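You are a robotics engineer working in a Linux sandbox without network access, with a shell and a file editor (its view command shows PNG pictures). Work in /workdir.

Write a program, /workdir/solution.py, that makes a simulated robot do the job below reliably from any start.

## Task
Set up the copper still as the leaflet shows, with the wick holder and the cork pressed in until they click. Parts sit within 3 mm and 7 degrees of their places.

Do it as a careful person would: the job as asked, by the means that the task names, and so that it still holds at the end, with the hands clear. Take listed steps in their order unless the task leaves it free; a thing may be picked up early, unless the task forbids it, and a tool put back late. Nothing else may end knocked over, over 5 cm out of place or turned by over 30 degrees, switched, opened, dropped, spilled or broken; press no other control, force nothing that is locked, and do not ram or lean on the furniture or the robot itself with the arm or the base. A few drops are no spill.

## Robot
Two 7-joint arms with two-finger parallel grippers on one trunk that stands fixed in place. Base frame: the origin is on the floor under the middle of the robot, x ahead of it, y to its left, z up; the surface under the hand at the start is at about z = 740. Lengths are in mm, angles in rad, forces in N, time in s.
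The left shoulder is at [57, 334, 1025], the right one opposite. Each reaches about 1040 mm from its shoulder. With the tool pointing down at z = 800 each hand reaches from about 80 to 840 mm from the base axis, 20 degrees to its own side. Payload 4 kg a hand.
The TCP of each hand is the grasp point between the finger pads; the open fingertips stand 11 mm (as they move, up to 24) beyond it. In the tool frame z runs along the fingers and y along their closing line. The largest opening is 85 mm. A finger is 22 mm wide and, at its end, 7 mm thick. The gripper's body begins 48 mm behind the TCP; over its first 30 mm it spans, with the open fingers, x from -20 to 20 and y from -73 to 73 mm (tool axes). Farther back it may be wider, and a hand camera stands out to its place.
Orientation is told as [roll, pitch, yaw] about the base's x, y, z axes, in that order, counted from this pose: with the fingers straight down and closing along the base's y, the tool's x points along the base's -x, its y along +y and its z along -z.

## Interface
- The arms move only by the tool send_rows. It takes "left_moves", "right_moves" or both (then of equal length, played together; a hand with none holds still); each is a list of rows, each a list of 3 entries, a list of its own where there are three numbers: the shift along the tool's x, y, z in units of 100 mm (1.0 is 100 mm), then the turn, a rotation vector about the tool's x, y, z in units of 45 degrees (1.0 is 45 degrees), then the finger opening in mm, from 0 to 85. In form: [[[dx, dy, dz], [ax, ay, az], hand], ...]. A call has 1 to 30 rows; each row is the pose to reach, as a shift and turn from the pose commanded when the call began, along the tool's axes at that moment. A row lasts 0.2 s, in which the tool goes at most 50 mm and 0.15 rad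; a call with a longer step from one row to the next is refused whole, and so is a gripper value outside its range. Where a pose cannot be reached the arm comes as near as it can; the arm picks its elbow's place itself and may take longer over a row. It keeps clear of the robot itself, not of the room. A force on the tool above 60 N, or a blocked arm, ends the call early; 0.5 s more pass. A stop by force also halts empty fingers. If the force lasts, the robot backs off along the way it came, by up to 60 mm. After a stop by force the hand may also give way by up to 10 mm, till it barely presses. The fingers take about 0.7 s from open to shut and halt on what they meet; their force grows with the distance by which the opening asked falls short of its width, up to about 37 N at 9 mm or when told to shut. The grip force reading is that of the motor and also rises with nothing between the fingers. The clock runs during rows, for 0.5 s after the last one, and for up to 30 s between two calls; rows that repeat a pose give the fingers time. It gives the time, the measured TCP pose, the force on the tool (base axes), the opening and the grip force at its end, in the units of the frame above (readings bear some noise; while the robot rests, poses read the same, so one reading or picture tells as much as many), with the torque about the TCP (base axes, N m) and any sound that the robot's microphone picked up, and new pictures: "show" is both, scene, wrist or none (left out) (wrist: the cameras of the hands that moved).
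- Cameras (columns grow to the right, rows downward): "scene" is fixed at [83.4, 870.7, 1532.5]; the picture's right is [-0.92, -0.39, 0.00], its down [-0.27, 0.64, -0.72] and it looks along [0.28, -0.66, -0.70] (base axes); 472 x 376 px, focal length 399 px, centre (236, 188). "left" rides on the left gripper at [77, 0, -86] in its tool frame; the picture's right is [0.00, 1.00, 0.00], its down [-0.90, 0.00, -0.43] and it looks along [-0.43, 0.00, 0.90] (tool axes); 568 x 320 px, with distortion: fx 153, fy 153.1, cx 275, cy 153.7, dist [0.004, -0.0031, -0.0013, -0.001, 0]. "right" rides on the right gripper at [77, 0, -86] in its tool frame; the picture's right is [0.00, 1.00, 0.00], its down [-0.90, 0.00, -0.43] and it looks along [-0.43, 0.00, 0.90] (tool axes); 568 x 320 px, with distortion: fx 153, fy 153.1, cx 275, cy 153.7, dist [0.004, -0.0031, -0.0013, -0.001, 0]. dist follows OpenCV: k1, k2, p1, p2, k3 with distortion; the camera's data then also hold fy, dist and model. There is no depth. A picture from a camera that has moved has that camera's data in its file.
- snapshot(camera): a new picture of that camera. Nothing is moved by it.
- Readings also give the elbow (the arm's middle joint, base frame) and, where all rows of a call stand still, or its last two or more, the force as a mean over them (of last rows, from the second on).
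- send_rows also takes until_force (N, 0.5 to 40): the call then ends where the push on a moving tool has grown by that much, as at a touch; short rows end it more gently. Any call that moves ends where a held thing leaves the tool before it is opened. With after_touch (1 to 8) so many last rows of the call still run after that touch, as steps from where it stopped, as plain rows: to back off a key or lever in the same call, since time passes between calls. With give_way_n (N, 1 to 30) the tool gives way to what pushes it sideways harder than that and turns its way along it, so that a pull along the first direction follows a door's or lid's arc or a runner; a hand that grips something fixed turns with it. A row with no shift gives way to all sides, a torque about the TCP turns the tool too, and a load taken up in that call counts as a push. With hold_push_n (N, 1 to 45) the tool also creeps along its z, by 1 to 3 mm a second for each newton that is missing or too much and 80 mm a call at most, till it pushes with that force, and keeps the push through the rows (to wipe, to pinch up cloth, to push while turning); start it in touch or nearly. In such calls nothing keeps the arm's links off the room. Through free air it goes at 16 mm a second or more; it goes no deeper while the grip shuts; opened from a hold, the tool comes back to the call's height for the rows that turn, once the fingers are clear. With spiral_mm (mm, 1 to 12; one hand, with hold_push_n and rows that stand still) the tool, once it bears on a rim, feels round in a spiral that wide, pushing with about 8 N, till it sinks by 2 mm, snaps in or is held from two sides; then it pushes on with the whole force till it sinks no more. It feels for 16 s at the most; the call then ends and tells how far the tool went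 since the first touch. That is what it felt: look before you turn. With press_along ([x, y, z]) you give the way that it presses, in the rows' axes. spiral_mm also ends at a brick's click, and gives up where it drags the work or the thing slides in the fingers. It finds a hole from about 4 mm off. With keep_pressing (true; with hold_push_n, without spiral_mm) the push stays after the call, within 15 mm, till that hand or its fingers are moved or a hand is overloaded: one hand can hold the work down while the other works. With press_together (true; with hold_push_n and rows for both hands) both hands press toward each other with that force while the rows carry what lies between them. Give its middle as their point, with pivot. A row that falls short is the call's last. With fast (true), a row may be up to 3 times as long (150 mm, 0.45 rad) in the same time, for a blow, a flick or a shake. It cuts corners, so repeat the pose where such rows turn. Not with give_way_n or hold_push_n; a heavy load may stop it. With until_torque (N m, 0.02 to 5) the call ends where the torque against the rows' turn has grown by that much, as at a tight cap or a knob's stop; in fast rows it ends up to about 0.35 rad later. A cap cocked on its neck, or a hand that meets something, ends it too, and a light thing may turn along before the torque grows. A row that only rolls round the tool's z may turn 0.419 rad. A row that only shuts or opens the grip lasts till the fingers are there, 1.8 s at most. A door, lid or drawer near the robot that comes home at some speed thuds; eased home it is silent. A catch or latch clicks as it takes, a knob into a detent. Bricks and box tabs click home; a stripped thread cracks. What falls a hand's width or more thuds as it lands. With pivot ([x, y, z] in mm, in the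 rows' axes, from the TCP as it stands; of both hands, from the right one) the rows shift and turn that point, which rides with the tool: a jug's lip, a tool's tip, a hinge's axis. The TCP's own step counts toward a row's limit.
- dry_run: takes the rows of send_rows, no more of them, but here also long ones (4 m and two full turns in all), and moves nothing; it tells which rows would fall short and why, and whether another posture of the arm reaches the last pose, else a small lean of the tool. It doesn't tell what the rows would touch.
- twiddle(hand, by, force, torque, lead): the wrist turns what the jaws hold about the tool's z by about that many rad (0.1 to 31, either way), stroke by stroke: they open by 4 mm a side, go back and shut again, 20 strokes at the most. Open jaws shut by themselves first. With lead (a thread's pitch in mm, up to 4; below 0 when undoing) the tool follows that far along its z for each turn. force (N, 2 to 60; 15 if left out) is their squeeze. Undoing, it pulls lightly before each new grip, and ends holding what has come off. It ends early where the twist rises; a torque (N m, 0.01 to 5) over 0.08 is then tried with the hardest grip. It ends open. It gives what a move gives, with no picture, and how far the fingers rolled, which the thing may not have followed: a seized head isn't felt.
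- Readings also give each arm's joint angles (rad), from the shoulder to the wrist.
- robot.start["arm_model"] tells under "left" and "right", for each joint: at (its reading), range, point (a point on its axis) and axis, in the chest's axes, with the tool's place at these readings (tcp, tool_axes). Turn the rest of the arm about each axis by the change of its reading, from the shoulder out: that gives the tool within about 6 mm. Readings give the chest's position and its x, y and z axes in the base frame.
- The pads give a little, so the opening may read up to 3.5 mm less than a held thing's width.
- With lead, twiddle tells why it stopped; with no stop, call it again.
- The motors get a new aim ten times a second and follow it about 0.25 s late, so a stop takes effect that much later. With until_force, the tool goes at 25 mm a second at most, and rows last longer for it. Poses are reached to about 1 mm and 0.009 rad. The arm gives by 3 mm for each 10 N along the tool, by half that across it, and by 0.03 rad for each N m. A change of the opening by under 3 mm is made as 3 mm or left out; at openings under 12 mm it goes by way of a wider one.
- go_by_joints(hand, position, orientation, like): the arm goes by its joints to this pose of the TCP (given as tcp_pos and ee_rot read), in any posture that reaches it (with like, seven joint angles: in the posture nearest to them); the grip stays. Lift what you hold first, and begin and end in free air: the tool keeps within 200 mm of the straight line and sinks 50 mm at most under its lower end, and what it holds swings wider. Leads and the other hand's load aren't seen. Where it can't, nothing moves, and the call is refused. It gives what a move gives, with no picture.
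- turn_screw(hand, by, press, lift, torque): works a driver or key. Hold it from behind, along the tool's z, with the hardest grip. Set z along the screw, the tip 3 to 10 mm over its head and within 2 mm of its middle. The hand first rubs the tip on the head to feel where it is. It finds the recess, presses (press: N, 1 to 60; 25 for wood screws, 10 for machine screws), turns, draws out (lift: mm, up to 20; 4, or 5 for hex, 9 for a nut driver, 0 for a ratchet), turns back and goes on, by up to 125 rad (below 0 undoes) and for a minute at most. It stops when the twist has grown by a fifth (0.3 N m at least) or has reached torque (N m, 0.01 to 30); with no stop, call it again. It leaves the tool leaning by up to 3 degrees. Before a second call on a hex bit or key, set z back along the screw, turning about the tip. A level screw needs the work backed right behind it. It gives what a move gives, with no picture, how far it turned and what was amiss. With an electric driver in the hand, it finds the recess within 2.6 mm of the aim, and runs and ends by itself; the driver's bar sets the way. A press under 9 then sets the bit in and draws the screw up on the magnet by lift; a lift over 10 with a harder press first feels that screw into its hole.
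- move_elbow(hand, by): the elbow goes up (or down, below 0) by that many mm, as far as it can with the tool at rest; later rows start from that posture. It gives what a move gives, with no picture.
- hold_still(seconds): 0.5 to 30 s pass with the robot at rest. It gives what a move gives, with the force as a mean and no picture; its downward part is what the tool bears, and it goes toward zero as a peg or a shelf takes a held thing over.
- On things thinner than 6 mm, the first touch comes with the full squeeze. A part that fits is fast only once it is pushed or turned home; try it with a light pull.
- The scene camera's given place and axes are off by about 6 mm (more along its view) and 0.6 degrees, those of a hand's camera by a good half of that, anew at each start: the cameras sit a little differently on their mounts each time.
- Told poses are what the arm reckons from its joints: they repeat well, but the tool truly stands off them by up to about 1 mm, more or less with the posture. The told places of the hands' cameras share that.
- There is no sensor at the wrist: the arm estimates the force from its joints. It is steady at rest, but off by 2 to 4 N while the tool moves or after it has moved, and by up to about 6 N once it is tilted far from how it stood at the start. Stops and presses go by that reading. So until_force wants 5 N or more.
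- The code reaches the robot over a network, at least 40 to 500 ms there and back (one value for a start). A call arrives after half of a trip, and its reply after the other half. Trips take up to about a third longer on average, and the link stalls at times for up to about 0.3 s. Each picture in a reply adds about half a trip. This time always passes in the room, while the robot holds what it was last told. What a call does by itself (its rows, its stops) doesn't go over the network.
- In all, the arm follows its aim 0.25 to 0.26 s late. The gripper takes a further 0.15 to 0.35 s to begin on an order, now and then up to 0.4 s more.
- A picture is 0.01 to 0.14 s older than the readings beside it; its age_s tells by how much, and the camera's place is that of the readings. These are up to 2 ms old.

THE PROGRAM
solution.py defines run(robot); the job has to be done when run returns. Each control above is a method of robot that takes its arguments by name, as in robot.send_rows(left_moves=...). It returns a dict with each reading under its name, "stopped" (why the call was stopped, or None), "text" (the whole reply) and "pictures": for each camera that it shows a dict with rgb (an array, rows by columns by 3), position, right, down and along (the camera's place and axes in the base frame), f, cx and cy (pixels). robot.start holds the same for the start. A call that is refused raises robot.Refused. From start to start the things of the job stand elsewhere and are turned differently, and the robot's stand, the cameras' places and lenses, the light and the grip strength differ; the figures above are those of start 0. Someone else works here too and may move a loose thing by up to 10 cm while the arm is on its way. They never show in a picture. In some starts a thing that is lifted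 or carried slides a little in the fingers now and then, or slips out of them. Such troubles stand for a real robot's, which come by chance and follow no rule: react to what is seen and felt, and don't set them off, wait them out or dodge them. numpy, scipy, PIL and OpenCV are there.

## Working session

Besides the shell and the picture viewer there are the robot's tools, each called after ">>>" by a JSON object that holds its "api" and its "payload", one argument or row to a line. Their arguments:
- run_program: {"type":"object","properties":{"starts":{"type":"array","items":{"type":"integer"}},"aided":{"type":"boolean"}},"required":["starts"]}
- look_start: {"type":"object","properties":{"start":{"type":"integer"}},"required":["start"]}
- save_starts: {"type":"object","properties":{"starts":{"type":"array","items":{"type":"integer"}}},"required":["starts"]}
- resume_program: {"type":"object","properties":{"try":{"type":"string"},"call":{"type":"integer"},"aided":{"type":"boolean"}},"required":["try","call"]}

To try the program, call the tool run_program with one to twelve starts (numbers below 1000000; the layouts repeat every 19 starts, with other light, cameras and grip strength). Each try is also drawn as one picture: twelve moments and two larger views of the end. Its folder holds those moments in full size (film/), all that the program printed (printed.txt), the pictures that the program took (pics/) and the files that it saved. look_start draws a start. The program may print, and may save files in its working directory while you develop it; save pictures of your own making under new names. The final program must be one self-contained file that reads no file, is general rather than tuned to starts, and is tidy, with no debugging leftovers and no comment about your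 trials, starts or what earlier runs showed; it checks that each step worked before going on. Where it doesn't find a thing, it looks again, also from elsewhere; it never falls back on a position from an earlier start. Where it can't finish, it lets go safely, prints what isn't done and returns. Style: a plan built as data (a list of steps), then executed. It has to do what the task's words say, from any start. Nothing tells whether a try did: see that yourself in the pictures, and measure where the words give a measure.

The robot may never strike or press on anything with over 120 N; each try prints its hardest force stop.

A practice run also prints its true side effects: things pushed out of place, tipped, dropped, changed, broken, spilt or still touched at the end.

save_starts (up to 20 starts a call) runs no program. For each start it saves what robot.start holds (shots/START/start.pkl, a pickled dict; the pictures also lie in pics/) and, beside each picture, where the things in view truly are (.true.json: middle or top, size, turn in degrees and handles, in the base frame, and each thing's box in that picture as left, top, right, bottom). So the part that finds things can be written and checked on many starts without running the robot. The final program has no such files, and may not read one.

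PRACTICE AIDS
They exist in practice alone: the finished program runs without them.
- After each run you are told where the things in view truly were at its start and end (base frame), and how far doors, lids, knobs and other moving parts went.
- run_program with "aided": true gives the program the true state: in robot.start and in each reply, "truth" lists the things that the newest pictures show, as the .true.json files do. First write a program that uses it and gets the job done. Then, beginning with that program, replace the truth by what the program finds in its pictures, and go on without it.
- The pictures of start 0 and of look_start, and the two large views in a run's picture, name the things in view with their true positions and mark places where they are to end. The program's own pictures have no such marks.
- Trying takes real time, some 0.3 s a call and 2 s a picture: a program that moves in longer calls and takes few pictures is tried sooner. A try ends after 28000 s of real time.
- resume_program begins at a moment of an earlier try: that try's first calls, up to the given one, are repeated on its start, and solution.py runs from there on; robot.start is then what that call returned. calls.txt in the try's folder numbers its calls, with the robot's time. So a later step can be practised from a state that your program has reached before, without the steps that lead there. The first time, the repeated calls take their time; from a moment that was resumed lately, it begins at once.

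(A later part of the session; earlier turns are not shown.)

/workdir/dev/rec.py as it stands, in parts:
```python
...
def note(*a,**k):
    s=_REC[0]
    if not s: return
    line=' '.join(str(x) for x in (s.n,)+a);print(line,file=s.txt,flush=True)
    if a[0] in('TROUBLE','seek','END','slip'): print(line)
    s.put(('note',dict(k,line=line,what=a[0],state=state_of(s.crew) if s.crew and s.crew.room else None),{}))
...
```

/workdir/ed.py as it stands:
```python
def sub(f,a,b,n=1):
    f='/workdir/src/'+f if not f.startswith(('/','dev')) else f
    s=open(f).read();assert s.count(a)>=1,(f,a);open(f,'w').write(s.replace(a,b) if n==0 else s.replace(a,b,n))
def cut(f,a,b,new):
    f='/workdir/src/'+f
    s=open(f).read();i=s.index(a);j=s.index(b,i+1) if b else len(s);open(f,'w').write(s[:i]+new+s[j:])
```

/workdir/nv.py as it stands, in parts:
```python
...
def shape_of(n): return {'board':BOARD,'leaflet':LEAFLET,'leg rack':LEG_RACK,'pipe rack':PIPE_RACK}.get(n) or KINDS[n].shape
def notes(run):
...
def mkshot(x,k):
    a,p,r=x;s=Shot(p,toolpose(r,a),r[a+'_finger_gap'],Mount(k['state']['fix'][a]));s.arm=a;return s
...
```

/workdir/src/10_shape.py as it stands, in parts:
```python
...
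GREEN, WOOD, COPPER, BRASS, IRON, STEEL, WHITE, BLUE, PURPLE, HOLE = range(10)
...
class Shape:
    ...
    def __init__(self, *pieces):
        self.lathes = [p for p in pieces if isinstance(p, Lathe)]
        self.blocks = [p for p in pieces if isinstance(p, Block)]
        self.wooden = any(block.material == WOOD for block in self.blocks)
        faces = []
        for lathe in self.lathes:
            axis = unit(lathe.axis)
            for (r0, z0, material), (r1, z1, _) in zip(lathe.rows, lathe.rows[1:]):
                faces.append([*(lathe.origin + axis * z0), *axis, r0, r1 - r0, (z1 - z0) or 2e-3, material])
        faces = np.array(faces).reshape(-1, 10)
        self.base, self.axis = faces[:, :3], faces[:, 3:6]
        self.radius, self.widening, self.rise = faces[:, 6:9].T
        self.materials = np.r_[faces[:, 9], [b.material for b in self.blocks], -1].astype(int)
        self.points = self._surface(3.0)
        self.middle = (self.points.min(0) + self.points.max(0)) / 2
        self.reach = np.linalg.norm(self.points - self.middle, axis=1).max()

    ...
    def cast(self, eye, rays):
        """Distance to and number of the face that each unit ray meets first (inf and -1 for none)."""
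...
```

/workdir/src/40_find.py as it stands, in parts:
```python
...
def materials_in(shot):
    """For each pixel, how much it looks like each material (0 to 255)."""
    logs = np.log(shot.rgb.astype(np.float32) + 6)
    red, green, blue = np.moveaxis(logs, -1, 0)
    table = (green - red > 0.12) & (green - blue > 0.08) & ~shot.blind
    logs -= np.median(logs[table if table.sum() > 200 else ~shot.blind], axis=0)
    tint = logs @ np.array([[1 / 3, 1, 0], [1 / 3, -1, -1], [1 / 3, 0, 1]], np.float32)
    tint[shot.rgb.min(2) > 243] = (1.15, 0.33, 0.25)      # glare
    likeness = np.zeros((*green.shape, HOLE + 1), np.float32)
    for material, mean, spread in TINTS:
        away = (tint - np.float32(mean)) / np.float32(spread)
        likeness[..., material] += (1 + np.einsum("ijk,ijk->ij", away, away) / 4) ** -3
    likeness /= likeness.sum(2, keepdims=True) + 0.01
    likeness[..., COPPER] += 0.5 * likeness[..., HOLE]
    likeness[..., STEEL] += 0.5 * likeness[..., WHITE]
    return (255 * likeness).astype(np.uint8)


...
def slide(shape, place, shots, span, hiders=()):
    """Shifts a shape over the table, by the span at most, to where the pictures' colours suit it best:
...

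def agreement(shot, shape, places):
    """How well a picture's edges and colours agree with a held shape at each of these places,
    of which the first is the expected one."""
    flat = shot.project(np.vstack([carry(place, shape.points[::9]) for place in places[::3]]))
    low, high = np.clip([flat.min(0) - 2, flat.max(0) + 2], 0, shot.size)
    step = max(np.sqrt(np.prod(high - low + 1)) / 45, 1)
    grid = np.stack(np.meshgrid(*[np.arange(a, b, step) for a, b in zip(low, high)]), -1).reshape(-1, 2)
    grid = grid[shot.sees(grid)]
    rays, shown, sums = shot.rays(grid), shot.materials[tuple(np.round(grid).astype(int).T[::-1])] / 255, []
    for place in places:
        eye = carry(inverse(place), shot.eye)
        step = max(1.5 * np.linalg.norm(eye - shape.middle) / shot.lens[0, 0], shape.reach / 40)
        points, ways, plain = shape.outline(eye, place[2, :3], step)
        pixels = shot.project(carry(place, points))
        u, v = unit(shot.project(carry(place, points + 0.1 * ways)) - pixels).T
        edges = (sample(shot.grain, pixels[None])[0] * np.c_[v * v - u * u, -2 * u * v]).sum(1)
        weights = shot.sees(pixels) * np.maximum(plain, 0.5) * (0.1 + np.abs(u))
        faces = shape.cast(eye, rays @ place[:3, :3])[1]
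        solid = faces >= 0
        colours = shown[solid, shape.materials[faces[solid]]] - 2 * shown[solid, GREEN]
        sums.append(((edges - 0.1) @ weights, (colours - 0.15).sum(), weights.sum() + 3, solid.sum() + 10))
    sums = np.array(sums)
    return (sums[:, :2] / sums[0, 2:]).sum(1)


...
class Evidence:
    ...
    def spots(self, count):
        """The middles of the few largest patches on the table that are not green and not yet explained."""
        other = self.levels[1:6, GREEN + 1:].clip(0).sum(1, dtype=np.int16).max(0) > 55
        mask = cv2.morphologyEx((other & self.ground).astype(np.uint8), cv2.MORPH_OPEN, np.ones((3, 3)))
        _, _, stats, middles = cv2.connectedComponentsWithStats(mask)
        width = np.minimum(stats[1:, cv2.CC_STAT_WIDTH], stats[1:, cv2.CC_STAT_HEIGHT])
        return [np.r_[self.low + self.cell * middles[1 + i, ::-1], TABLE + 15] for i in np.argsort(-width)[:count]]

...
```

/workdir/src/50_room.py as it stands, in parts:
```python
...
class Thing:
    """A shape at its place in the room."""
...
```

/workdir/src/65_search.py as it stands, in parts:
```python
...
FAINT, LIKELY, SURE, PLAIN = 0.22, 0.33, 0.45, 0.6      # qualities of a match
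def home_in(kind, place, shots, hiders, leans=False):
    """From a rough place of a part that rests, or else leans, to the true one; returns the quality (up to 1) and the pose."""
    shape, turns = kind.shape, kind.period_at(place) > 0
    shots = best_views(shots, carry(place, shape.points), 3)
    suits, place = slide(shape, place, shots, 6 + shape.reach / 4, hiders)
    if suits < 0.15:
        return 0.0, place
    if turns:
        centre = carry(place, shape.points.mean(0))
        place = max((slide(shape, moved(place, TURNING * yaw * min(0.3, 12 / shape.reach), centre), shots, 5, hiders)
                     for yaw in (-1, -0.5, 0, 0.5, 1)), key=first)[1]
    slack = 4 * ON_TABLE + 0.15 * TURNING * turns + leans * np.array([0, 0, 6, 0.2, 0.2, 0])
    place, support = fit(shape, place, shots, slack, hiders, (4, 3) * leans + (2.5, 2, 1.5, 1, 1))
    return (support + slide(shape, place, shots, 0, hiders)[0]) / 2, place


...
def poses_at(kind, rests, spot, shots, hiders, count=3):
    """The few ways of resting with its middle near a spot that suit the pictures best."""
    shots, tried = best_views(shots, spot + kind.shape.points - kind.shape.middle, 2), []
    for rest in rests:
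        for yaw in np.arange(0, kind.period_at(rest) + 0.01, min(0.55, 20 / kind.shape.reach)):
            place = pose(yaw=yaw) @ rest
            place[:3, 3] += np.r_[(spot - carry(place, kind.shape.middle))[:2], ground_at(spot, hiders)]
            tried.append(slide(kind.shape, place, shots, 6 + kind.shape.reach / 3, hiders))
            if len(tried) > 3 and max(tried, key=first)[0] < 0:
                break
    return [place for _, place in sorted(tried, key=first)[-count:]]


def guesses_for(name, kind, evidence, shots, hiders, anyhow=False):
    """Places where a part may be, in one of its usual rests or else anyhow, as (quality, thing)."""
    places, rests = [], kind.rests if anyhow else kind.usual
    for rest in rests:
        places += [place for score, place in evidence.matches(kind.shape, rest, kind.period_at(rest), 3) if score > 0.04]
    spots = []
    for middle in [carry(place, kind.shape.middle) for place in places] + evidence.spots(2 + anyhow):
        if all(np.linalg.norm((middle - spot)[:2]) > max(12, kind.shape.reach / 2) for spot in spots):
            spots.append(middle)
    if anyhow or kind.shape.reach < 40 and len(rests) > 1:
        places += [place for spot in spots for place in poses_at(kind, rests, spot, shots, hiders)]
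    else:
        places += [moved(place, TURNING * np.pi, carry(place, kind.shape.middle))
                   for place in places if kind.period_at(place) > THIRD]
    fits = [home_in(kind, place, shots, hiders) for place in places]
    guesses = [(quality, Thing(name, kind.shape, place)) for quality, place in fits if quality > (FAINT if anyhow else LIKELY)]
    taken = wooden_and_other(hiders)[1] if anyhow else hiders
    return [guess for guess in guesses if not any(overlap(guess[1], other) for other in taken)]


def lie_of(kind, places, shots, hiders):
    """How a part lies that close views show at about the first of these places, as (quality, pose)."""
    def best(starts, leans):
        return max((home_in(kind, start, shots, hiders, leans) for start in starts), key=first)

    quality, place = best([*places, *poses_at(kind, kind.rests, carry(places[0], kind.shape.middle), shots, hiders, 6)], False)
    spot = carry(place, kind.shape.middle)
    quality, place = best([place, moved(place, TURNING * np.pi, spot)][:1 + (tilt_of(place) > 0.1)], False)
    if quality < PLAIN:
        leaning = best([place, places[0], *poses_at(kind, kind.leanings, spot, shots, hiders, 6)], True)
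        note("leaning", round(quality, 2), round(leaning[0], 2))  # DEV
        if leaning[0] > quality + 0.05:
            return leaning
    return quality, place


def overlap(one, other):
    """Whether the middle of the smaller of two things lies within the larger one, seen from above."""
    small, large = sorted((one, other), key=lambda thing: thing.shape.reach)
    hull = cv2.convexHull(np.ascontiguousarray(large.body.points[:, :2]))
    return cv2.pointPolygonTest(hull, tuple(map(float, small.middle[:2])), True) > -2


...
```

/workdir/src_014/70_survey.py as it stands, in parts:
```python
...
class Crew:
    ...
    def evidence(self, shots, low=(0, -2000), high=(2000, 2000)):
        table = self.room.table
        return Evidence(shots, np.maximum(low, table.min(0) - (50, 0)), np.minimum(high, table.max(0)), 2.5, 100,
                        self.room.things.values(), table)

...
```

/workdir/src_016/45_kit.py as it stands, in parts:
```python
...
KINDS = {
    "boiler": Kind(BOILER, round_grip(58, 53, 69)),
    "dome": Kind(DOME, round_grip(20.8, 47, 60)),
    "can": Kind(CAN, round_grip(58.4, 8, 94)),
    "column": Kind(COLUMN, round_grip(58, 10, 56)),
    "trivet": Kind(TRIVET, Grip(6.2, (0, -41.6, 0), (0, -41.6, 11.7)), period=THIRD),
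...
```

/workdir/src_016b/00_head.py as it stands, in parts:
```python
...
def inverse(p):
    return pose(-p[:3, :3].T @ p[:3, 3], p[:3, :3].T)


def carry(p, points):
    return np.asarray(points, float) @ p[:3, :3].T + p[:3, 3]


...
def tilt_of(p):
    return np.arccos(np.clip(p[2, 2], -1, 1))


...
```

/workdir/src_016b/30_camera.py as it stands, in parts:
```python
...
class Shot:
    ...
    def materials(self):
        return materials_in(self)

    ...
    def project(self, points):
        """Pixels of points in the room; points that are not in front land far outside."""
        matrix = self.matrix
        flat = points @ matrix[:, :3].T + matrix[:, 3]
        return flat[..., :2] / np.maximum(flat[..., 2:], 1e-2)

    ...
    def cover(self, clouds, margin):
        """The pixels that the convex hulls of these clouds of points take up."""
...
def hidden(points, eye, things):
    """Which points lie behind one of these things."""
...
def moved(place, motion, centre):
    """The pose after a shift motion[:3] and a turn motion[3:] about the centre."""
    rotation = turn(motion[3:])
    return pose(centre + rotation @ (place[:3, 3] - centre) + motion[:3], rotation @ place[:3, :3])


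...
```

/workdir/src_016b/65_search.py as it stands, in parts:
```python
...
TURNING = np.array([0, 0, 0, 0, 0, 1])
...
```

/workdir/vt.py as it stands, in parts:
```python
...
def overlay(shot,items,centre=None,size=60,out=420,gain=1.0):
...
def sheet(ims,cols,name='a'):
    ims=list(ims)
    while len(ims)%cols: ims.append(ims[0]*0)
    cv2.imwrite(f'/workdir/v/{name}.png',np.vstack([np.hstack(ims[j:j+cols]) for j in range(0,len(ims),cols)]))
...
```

```bash
cd /workdir && export OMP_NUM_THREADS=1 OPENBLAS_NUM_THREADS=1; cat > t70.py <<'EOF'
# replay lie_of on the locate views of lying parts
from nv import *
ims=[]
for run in sys.argv[1].split(','):
 for d in sorted(glob.glob(f'runs/{run}_*')+glob.glob(f'runs/{run}')):
  N,log=notes(d[5:]);step=None
  for n,k,pics in N:
    if k['what']=='STEP': step=k['line'].split(' ',2)[2]
    if k['what']=='sight' and k['show'][0][0]==step and re.search(sys.argv[2],step):
        P=k['state']['things'][step]
        if tilt_of(P)<.1 and len(sys.argv)<4: continue
        S=[mkshot(p,k) for p in pics[-2:]];oth=[Thing(x,shape_of(x),p) for x,p in k['state']['things'].items() if x!=step];t=time.time()
        q,p=lie_of(KINDS[step],[P],S,oth);sh=shape_of(step);R=k['show'][0][1]
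        f=home_in(KINDS[step],moved(p,TURNING*np.pi,carry(p,sh.middle)),S,oth)[0]
        print(d[5:],n,step,'%.2f flip %.2f'%(q,f),'tilt %.0f'%np.degrees(tilt_of(p)),'a %.0f'%np.degrees(np.arccos(min(1,p[:3,2]@R[:3,2]))),(carry(p,sh.middle)-carry(R,sh.middle)).round(1),'%.0fs'%(time.time()-t),flush=True)
        ims+=[overlay(s,[(sh,p)],None,np.clip(3.2*sh.reach*153/np.linalg.norm(s.eye-carry(p,sh.middle)),50,330),240) for s in S]
sheet(ims[:32],min(8,len(ims)))
EOF
python3 t70.py 014_start5,015,016 'therm|wick|cork'
```

```text
014_start5 131 wick holder 0.64 flip 0.48 tilt 89 a 2 [-0.3  0.7  3. ] 5s
014_start5 550 thermometer 0.57 flip 0.40 tilt 90 a 0 [-0.3 -0.6  0.2] 4s
015_start1035 129 wick holder 0.60 flip 0.46 tilt 90 a 0 [ 0.1 -0.1  1. ] 4s
015_start1035 146 wick holder 0.65 flip 0.50 tilt 90 a 1 [-0.1 -0.1  1.2] 1s
015_start1035 164 wick holder 0.59 flip 0.40 tilt 90 a 0 [-0.1  0.1  1.6] 3s
015_start19 124 wick holder 0.62 flip 0.39 tilt 90 a 0 [-0.1 -0.1  1.4] 2s
015_start19 141 wick holder 0.65 flip 0.48 tilt 90 a 0 [1.7 0.9 1.4] 2s
015_start20 122 wick holder 0.64 flip 0.46 tilt 90 a 2 [1.2 0.7 1.6] 2s
015_start20 142 wick holder 0.64 flip 0.49 tilt 90 a 0 [0.  0.1 1.3] 2s
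015_start22 129 wick holder 0.60 flip 0.49 tilt 90 a 1 [-2.2 -1.8  0.7] 5s
015_start22 149 wick holder 0.63 flip 0.49 tilt 90 a 4 [-2.8  1.7  0.4] 2s
015_start27 123 wick holder 0.61 flip 0.48 tilt 90 a 2 [-0.3  0.1  0.5] 2s
015_start27 141 wick holder 0.52 flip 0.36 tilt 90 a 1 [-0.1 -1.2  1.4] 5s
015_start30 128 wick holder 0.59 flip 0.39 tilt 90 a 1 [0.7 0.4 1.1] 4s
015_start30 145 wick holder 0.60 flip 0.45 tilt 90 a 0 [0.3 0.  0.4] 4s
015_start32 172 wick holder 0.64 flip 0.55 tilt 90 a 0 [-0.1  0.2  0.7] 2s
015_start32 190 wick holder 0.39 flip 0.28 tilt 90 a 0 [0.1 1.8 1.2] 5s
015_start32 205 wick holder 0.36 flip 0.36 tilt 90 a 180 [-0.9 -2.   2. ] 5s
015_start32 220 wick holder 0.35 flip 0.35 tilt 90 a 180 [-1.  -2.4  1.2] 5s
015_start32 235 wick holder 0.37 flip 0.34 tilt 90 a 1 [-0.  -2.2  2. ] 5s
015_start32 250 wick holder 0.34 flip 0.31 tilt 90 a 1 [0.  0.7 1.8] 5s
015_start32 265 wick holder 0.36 flip 0.36 tilt 90 a 180 [-0.8 -0.6  1.6] 5s
015_start32 280 wick holder 0.35 flip 0.35 tilt 90 a 180 [-0.9 -2.4  1.5] 5s
015_start32 295 wick holder 0.35 flip 0.37 tilt 90 a 0 [0.  0.7 1.6] 5s
015_start32 310 wick holder 0.35 flip 0.35 tilt 90 a 178 [-0.9 -2.2  1.5] 5s
015_start34 142 wick holder 0.68 flip 0.49 tilt 90 a 1 [ 0.2 -0.1  0.8] 2s
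015_start34 172 wick holder 0.68 flip 0.51 tilt 90 a 4 [-3.9  1.5  0.3] 2s
015_start34 201 wick holder 0.66 flip 0.50 tilt 90 a 1 [0. 0. 1.] 2s
015_start34 230 wick holder 0.42 flip 0.37 tilt 126 a 119 [-3.1  0.1  1.6] 5s
016_start100 131 wick holder 0.68 flip 0.49 tilt 90 a 1 [ 0.1 -0.2  0. ] 2s
016_start100 159 wick holder 0.63 flip 0.46 tilt 90 a 1 [-0.  -0.2  0. ] 2s
016_start100 620 thermometer 0.58 flip 0.55 tilt 90 a 2 [-0.1  0.9  0. ] 4s
016_start102 152 wick holder 0.66 flip 0.52 tilt 90 a 0 [ 1.1 -0.   0. ] 2s
016_start102 174 wick holder 0.67 flip 0.52 tilt 90 a 4 [ 0.1  1.1 -0. ] 2s
016_start105 128 wick holder 0.47 flip 0.35 tilt 90 a 1 [ 0. -0.  0.] 6s
016_start105 148 wick holder 0.57 flip 0.46 tilt 90 a 1 [-0.1 -0.4  0. ] 5s
016_start105 153 wick holder 0.59 flip 0.48 tilt 90 a 3 [-0.1 -0.2  0. ] 5s
016_start105 194 wick holder 0.61 flip 0.47 tilt 126 a 4 [0.5 0.3 0. ] 2s
016_start105 215 wick holder 0.57 flip 0.43 tilt 90 a 3 [ 0.1 -0.1  0. ] 5s
016_start106 134 wick holder 0.62 flip 0.46 tilt 90 a 2 [0.2 0.2 0. ] 2s
016_start106 152 wick holder 0.65 flip 0.44 tilt 90 a 0 [ 0.1 -0.   0. ] 2s
016_start106 223 wick holder 0.66 flip 0.49 tilt 90 a 0 [-0.  -0.2  0. ] 2s
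016_start106 242 wick holder 0.61 flip 0.43 tilt 90 a 2 [ 0.2 -0.2  0. ] 2s
016_start106 666 cork 0.54 flip 0.37 tilt 90 a 0 [ 0.1 -0.1  0. ] 4s
016_start108 140 wick holder 0.62 flip 0.51 tilt 90 a 4 [-0.  -0.4  0. ] 2s
016_start108 157 wick holder 0.67 flip 0.56 tilt 90 a 0 [0.  0.5 0. ] 2s
016_start108 237 wick holder 0.60 flip 0.46 tilt 90 a 1 [-0.7 -0.1  0. ] 2s
016_start110 134 wick holder 0.64 flip 0.42 tilt 90 a 1 [-0.5 -0.1  0. ] 2s
016_start95 130 wick holder 0.59 flip 0.37 tilt 90 a 0 [-0.  0.  0.] 5s
016_start95 148 wick holder 0.62 flip 0.42 tilt 90 a 0 [-0.2  0.6 -0. ] 2s
016_start98 135 wick holder 0.66 flip 0.54 tilt 90 a 1 [0.3 0.2 0. ] 2s
016_start98 157 wick holder 0.62 flip 0.49 tilt 90 a 3 [0.3 0.1 0. ] 2s
```

View /workdir/v/a.png

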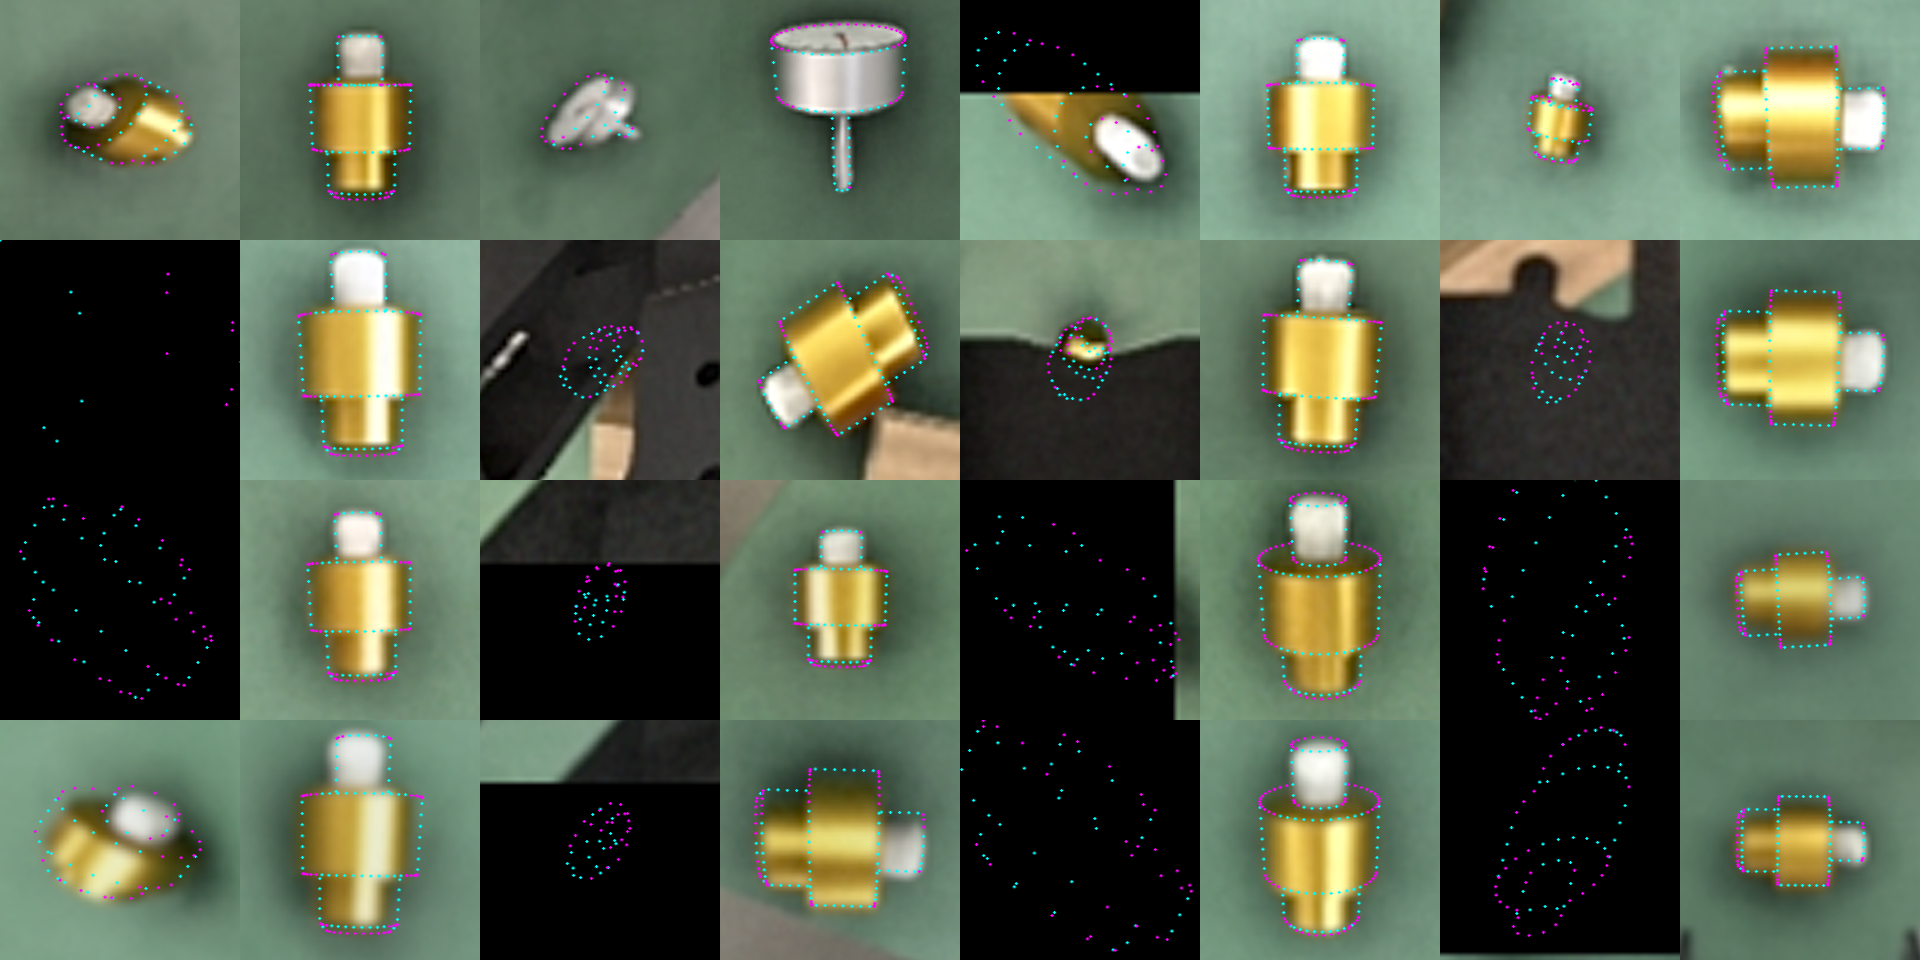

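```bash
cd /workdir && export OMP_NUM_THREADS=1 OPENBLAS_NUM_THREADS=1; python3 t70.py 016_start100 'therm' && cp v/a.png v/b.png && python3 t70.py 016_start105 'wick' >/dev/null && cp v/a.png v/c.png;  python3 - <<'EOF'
import cv2,numpy as np
b=cv2.imread('/workdir/v/b.png');c=cv2.imread('/workdir/v/c.png')[:240,:960]
cv2.imwrite('/workdir/v/a.png',np.vstack([cv2.resize(b,None,fx=2,fy=2),c]))
EOF
grep -A12 'STEP therm' runs/016_start100/notes.txt
```

```text
016_start100 620 thermometer 0.58 flip 0.55 tilt 90 a 2 [-0.1  0.9  0. ] 4s
614 STEP thermometer
616 sight board 0.85 [0.8 0.8 0.3] -0.0
616 sight cork 0.73 [-1.8 -2.1  0.0] 0.0
616 parent cork [-1.8 -0.1]
620 sight thermometer 0.57 [-0.4  1.3  0.0] 4.2
620 plan  right [1.5 1.3 1.5] tilts [21.0 72.0] w 29.4 44.4 44.4
623 hover 0.54 [ 0.2 -0.4  0.1]
625 grip [-0.5  0.4  0.9] [-0.4  0.4  0.8] gap 0.7 [-3.5 -0.8  3.1]
625 gripped
627 hold  gap 0.7
630 hold  gap 0.7
630 aside 0.5
632 insert err [0.1 0.0] left -0.1 [-3.6 -0.8  5.7] [-38.0 -33.0 -29.0] True
```

View /workdir/v/a.png

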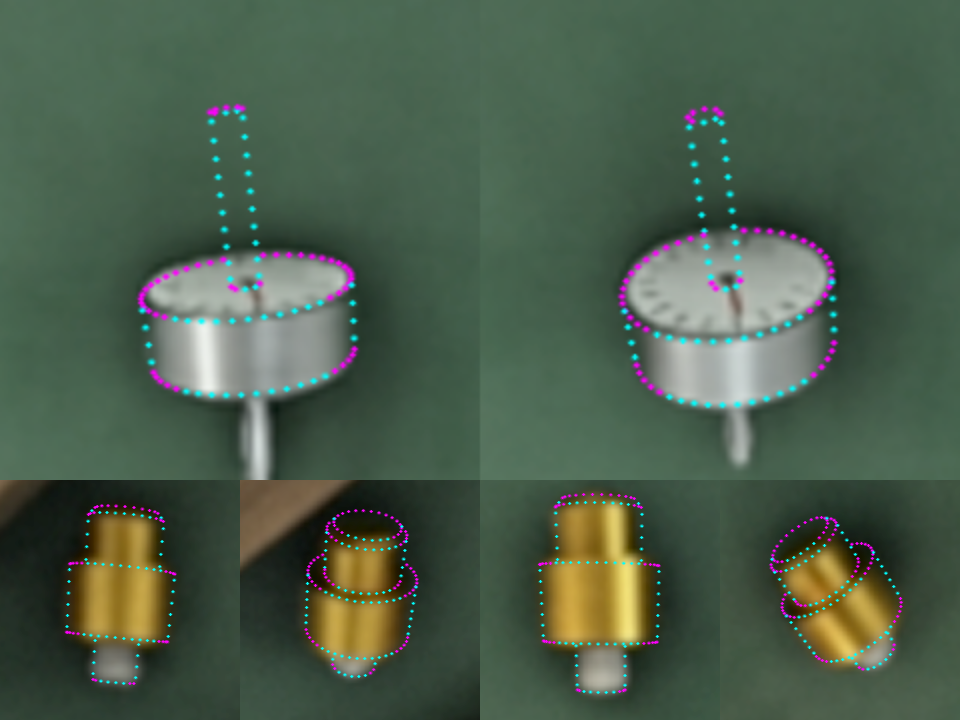

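```bash
cd /workdir && export OMP_NUM_THREADS=1 OPENBLAS_NUM_THREADS=1; cat > ed1.py <<'EOF'
from ed import *
import re,glob
sub('10_shape.py','''        self.reach = np''','''        self.centre = self.points.mean(0)      # of its mass, nearly
        self.reach = np''')
for f in glob.glob('/workdir/src/[4-9]*.py'):
    s=open(f).read();s=s.replace('shape.points.mean(0)','shape.centre');open(f,'w').write(s)
sub('65_search.py','''"""The few ways of resting with its middle near''','''"""The few ways of resting with its centre near''')
sub('65_search.py','kind.shape.points - kind.shape.middle, 2)','kind.shape.points - kind.shape.centre, 2)')
sub('65_search.py','(spot - carry(place, kind.shape.middle))[:2]','(spot - carry(place, kind.shape.centre))[:2]')
sub('65_search.py','''    for middle in [carry(place, kind.shape.middle) for place in places] + evidence.spots(2 + anyhow):
        if all(np.linalg.norm((middle - spot)[:2]) > max(12, kind.shape.reach / 2) for spot in spots):
            spots.append(middle)''','''    for centre in [carry(place, kind.shape.centre) for place in places] + evidence.spots(2 + anyhow):
        if all(np.linalg.norm((centre - spot)[:2]) > max(12, kind.shape.reach / 2) for spot in spots):
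            spots.append(centre)''')
sub('65_search.py','''TURNING * np.pi, carry(place, kind.shape.middle))''','''TURNING * np.pi, carry(place, kind.shape.centre))''')
sub('65_search.py','carry(places[0], kind.shape.middle)','carry(places[0], kind.shape.centre)')
sub('65_search.py','spot = carry(place, kind.shape.middle)','spot = carry(place, kind.shape.centre)')
EOF
python3 ed1.py; sed -i 's/TURNING\*np.pi,carry(p,sh.middle)/TURNING*np.pi,carry(p,sh.centre)/' t70.py;  python3 t70.py 014_start5,016 'therm|coil|cork'; bash all10.sh
```

```text
014_start5 372 coil 0.53 flip 0.28 tilt 90 a 5 [-0.3 -0.6  0.3] 5s
014_start5 550 thermometer 0.57 flip 0.54 tilt 90 a 0 [-0.3 -0.6  0.2] 4s
016_start100 442 coil 0.56 flip 0.34 tilt 90 a 3 [-0.9  2.2 -3.6] 5s
016_start100 620 thermometer 0.60 flip 0.57 tilt 90 a 179 [-20.5  -7.1   0. ] 1s
016_start102 444 coil 0.52 flip 0.31 tilt 90 a 2 [-2.   1.3  0. ] 5s
016_start102 478 coil 0.58 flip 0.34 tilt 90 a 0 [0.2 0.3 0. ] 5s
016_start105 492 coil 0.54 flip 0.35 tilt 90 a 2 [-1.3  1.   0. ] 5s
016_start105 514 coil 0.57 flip 0.39 tilt 93 a 5 [1.4 1.8 0.7] 6s
016_start106 498 coil 0.55 flip 0.36 tilt 90 a 2 [-1.7 -0.1  0. ] 6s
016_start106 666 cork 0.54 flip 0.35 tilt 90 a 0 [ 0.1 -0.1  0. ] 5s
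016_start110 401 coil 0.55 flip 0.35 tilt 90 a 0 [-0.4 -0.5  0. ] 5s
016_start110 425 coil 0.57 flip 0.35 tilt 92 a 2 [ 1.3 -0.8 -2.3] 5s
016_start110 456 coil 0.63 flip 0.40 tilt 89 a 2 [-0.  -1.4 -3.5] 5s
016_start110 495 coil 0.58 flip 0.37 tilt 90 a 5 [  8.5 -15.4   0. ] 5s
016_start110 517 coil 0.58 flip 0.37 tilt 90 a 0 [-0.1 -0.5  0. ] 5s
016_start110 552 coil 0.57 flip 0.31 tilt 89 a 2 [ 1.4  1.4 -3.7] 5s
016_start98 423 coil 0.44 flip 0.26 tilt 90 a 3 [0.2 2.7 0. ] 6s
0 32 s  MISSING []
1 39 s triv 0.41, trip 0.39 MISSING []
2 38 s  MISSING []
3 34 s wick 0.57/0.55wic D3, trip 0.39 D5 MISSING []
4 30 s leg  1.00 D3, trip 0.33 MISSING []
5 46 s trip 0.47 D12 MISSING ['thermometer']
6 32 s triv 0.40 MISSING []
7 29 s  MISSING []
8 34 s wick 0.64/0.57wic, triv 0.39 MISSING []
9 31 s trip 0.42 MISSING []
10 33 s  MISSING []
11 29 s wick 0.60/0.55wic MISSING []
12 34 s coil 0.51 D3, triv 0.42 MISSING []
13 38 s triv 0.40 MISSING ['can']
14 30 s  MISSING []
15 48 s wick 0.58/0.52wic a14, ther 0.44/0.43the a170 D19 MISSING []
16 40 s trip 0.35 D4 MISSING []
17 37 s coil 0.46 D4, triv 0.43 D13 MISSING []
18 38 s  MISSING []
```

View /workdir/v/a.png

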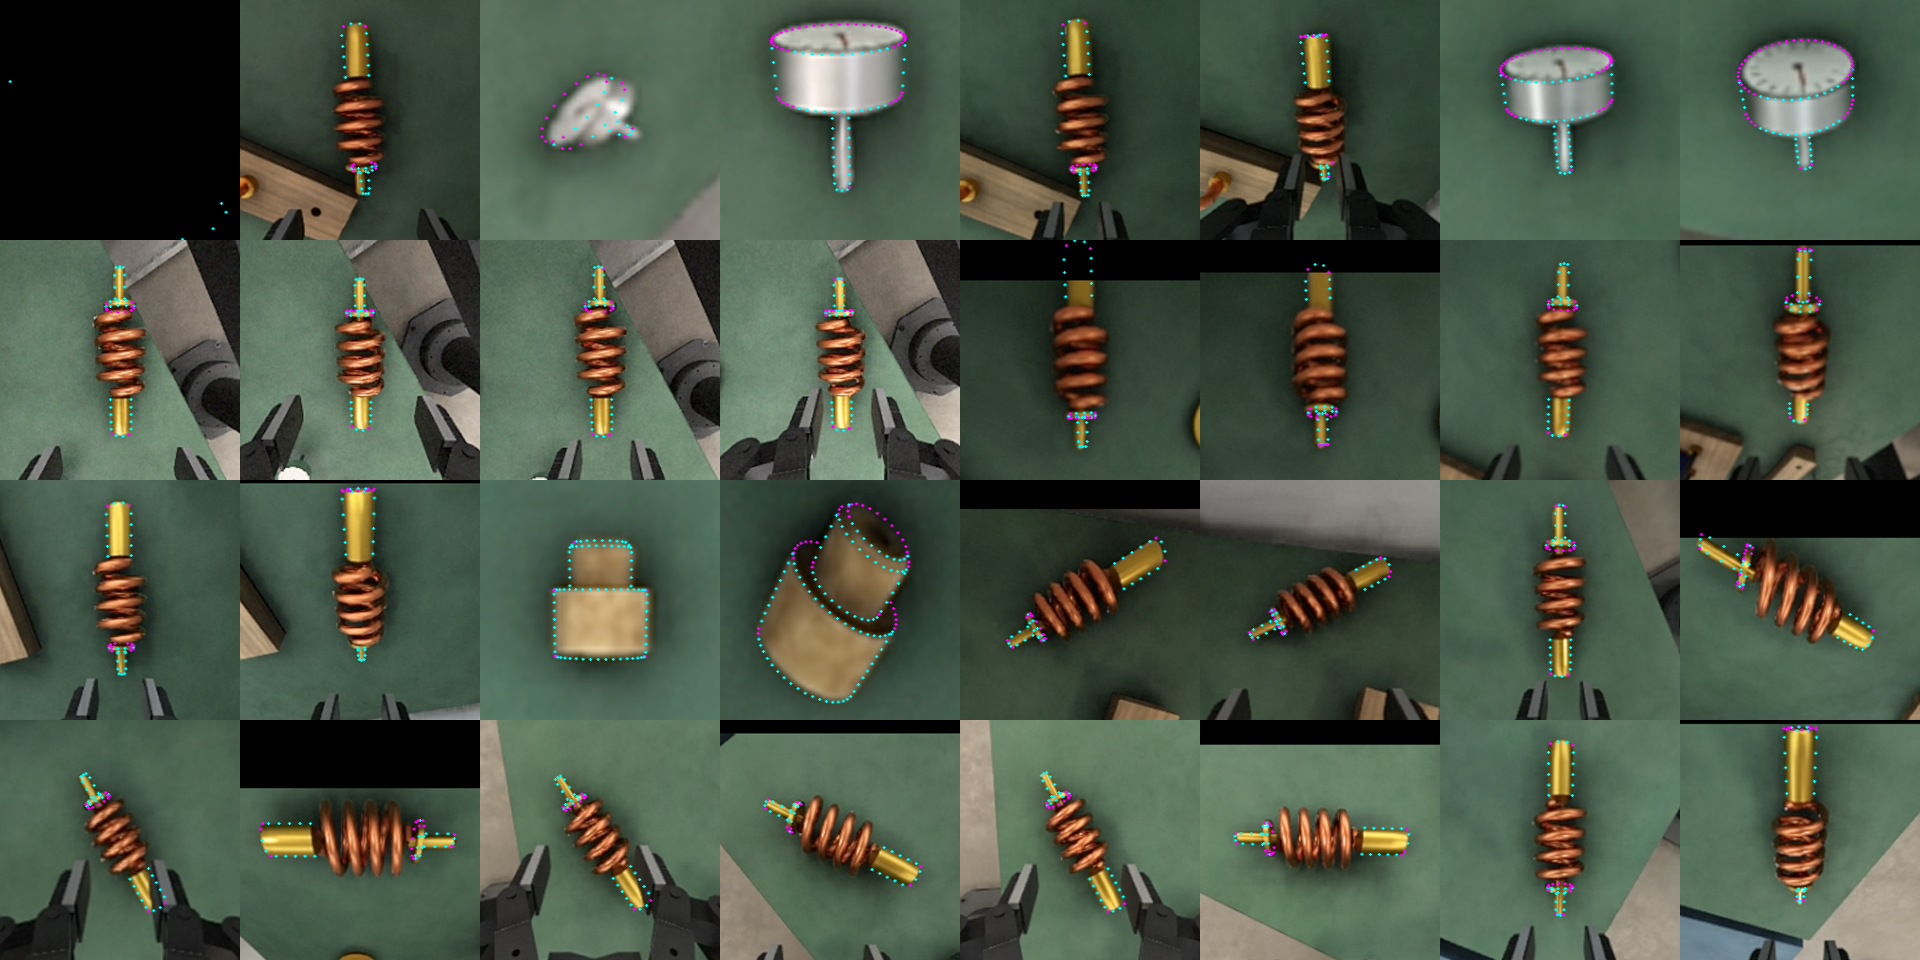

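```bash
cd /workdir && export OMP_NUM_THREADS=1 OPENBLAS_NUM_THREADS=1; cat > ed1.py <<'EOF'
from ed import *
sub('40_find.py','''def agreement(''','''def coincidence(shape, place, shots, hiders):
    """How far a shape's silhouette coincides with what stands out from the table round it (up to 1)."""
    both, either, offsets = 0.0, 1.0, shape.points[::5] - shape.centre
    for shot in shots:
        around = shot.cover([carry(place, shape.centre + 1.2 * np.vstack([offsets, -offsets]))], 3) & ~shot.blind
        v, u = np.nonzero(around)
        v, u = [index[::1 + len(v) // 2000] for index in (v, u)]
        rays = shot.rays(np.c_[u, v])
        clear = ~hidden(shot.eye + 2000 * rays, shot.eye, hiders)
        solid = shape.cast(carry(inverse(place), shot.eye), rays @ place[:3, :3])[1] >= 0
        other = 1 - shot.materials[v, u, GREEN] / 255
        both, either = both + np.minimum(solid, other) @ clear, either + np.maximum(solid, other) @ clear
    return both / either


def agreement(''')
cut('65_search.py','def lie_of(','def overlap(','''def lie_of(kind, places, shots, hiders):
    """How a part lies that close views show at about the first of these places, as (quality, pose)."""
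    def best(starts, leans=False):
        fits = [home_in(kind, start, shots, hiders, leans) for start in starts]
        return max(((quality + coincidence(kind.shape, place, shots, hiders) - 0.08 * leans, quality, place)
                    for quality, place in fits), key=first)

    place = best([*places, *poses_at(kind, kind.rests, carry(places[0], kind.shape.centre), shots, hiders, 6)])[2]
    spot = carry(place, kind.shape.centre)
    found = best([place, moved(place, TURNING * np.pi, spot)] if tilt_of(place) > 0.1 else [place])
    if found[1] < PLAIN:
        leaning = best([found[2], places[0], *poses_at(kind, kind.leanings, spot, shots, hiders, 6)], True)
        note("leaning", np.round(found[:2], 2).tolist(), np.round(leaning[:2], 2).tolist())  # DEV
        found = max(found, leaning, key=first)
    return found[1:]


''')
sub('40_find.py','''    likeness[..., STEEL] += 0.5 * likeness[..., WHITE]
''','''    likeness[..., [STEEL, WHITE]] += 0.5 * likeness[..., [WHITE, STEEL]]
''')
EOF
python3 ed1.py; python3 - <<'EOF'
s=open('/workdir/t70.py').read()
s=s.replace("f=home_in(KINDS[step],moved(p,TURNING*np.pi,carry(p,sh.centre)),S,oth)[0]","f,fp=home_in(KINDS[step],moved(p,TURNING*np.pi,carry(p,sh.centre)),S,oth)")
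s=s.replace("'%.2f flip %.2f'%(q,f)","'%.2f+%.2f flip %.2f+%.2f'%(q,coincidence(sh,p,S,oth),f,coincidence(sh,fp,S,oth))")
open('/workdir/t70.py','w').write(s)
EOF
python3 t70.py 014_start5,016_start100,016_start105,016_start106,016_start98 'therm|coil|cork|wick'
```

```text
014_start5 131 wick holder 0.64+0.76 flip 0.47+0.71 tilt 89 a 2 [-0.4  0.7  3. ] 5s
014_start5 372 coil 0.53+0.68 flip 0.28+0.62 tilt 90 a 5 [-0.3 -0.6  0.3] 5s
014_start5 550 thermometer 0.61+0.65 flip 0.54+0.55 tilt 90 a 0 [-0.3 -0.6  0.2] 2s
016_start100 131 wick holder 0.68+0.72 flip 0.47+0.69 tilt 90 a 1 [ 0.1 -0.2  0. ] 2s
016_start100 159 wick holder 0.63+0.70 flip 0.41+0.66 tilt 90 a 1 [-0.  -0.2  0. ] 2s
016_start100 442 coil 0.48+0.74 flip 0.38+0.64 tilt 90 a 0 [-0.5  3.1  0. ] 6s
016_start100 620 thermometer 0.56+0.73 flip 0.56+0.72 tilt 180 a 90 [-14.5  -4.5   1.3] 4s
016_start105 128 wick holder 0.42+0.60 flip 0.38+0.57 tilt 90 a 12 [1.1 0.5 0. ] 7s
016_start105 148 wick holder 0.56+0.71 flip 0.47+0.67 tilt 90 a 1 [-0.  -1.1  0. ] 6s
016_start105 153 wick holder 0.58+0.74 flip 0.44+0.69 tilt 90 a 3 [-0.1 -0.3  0. ] 6s
016_start105 194 wick holder 0.61+0.77 flip 0.47+0.74 tilt 126 a 2 [0.3 0.2 0. ] 2s
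016_start105 215 wick holder 0.58+0.72 flip 0.47+0.68 tilt 90 a 3 [0.2 0.2 0. ] 5s
016_start105 492 coil 0.57+0.78 flip 0.33+0.73 tilt 90 a 1 [-0.9  0.6  0. ] 5s
016_start105 514 coil 0.57+0.76 flip 0.39+0.70 tilt 93 a 5 [1.4 1.8 0.7] 6s
016_start106 134 wick holder 0.62+0.73 flip 0.46+0.68 tilt 90 a 2 [0.3 0.3 0. ] 2s
016_start106 152 wick holder 0.65+0.79 flip 0.45+0.72 tilt 90 a 0 [ 0.1 -0.   0. ] 2s
016_start106 223 wick holder 0.66+0.73 flip 0.52+0.66 tilt 90 a 1 [-0.  -0.2  0. ] 2s
016_start106 242 wick holder 0.61+0.72 flip 0.40+0.70 tilt 90 a 2 [ 0.2 -0.2  0. ] 2s
016_start106 498 coil 0.55+0.77 flip 0.36+0.64 tilt 90 a 2 [-1.7 -0.1  0. ] 6s
016_start106 666 cork 0.54+0.71 flip 0.35+0.65 tilt 90 a 0 [ 0.1 -0.1  0. ] 4s
016_start98 135 wick holder 0.66+0.68 flip 0.51+0.64 tilt 90 a 1 [0.3 0.2 0. ] 2s
016_start98 157 wick holder 0.62+0.75 flip 0.51+0.72 tilt 90 a 3 [0.3 0.1 0. ] 2s
016_start98 423 coil 0.44+0.65 flip 0.26+0.54 tilt 90 a 3 [0.2 2.7 0. ] 6s
```

```bash
cd /workdir && export OMP_NUM_THREADS=1 OPENBLAS_NUM_THREADS=1; cat > t71.py <<'EOF'
from nv import *
N,log=notes('016_start100')
n,k,pics=[x for x in N if x[0]==620 and x[1]['what']=='sight'][0];step='thermometer'
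P=k['state']['things'][step];S=[mkshot(p,k) for p in pics[-2:]];oth=[Thing(x,shape_of(x),p) for x,p in k['state']['things'].items() if x!=step];kind=KINDS[step];sh=kind.shape
print([(s.eye-carry(P,sh.centre)).round() for s in S],sh.centre)
C=[P,moved(P,TURNING*np.pi,carry(P,sh.centre))]+poses_at(kind,kind.rests,carry(P,sh.centre),S,oth,6);ims=[]
for c in C:
    q,p=home_in(kind,c,S,oth);print(round(np.degrees(tilt_of(p))),p[:3,2],'q %.2f col %.2f iou %.2f'%(q,slide(sh,p,S,0,oth)[0],coincidence(sh,p,S,oth)))
    ims.append(np.vstack([overlay(s,[(sh,p)],carry(P,sh.centre),70,220) for s in S]))
ims.append(np.vstack([cv2.resize(cv2.getRectSubPix(np.ascontiguousarray(s.materials[...,[STEEL,GREEN,WHITE]]),(70,70),tuple(map(float,s.project(carry(P,sh.centre))))),(220,220)) for s in S]))
sheet(ims,9)
EOF
python3 t71.py
```

```text
[array([ 40.,  12., 132.]), array([ 67.,  20., 120.])] [-0.   -0.   24.69]
90 [-0.95 -0.32  0.  ] q 0.57 col 0.56 iou 0.63
90 [0.93 0.36 0.  ] q 0.67 col 0.66 iou 0.72
60 [ 0.26 -0.83  0.5 ] q 0.47 col 0.52 iou 0.63
60 [-0.17  0.85  0.5 ] q 0.45 col 0.51 iou 0.63
60 [ 0.23 -0.84  0.5 ] q 0.47 col 0.54 iou 0.63
90 [-0.91 -0.41  0.  ] q 0.58 col 0.58 iou 0.64
90 [-0.92 -0.39  0.  ] q 0.57 col 0.58 iou 0.64
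180 [ 0. -0. -1.] q 0.55 col 0.66 iou 0.72
```

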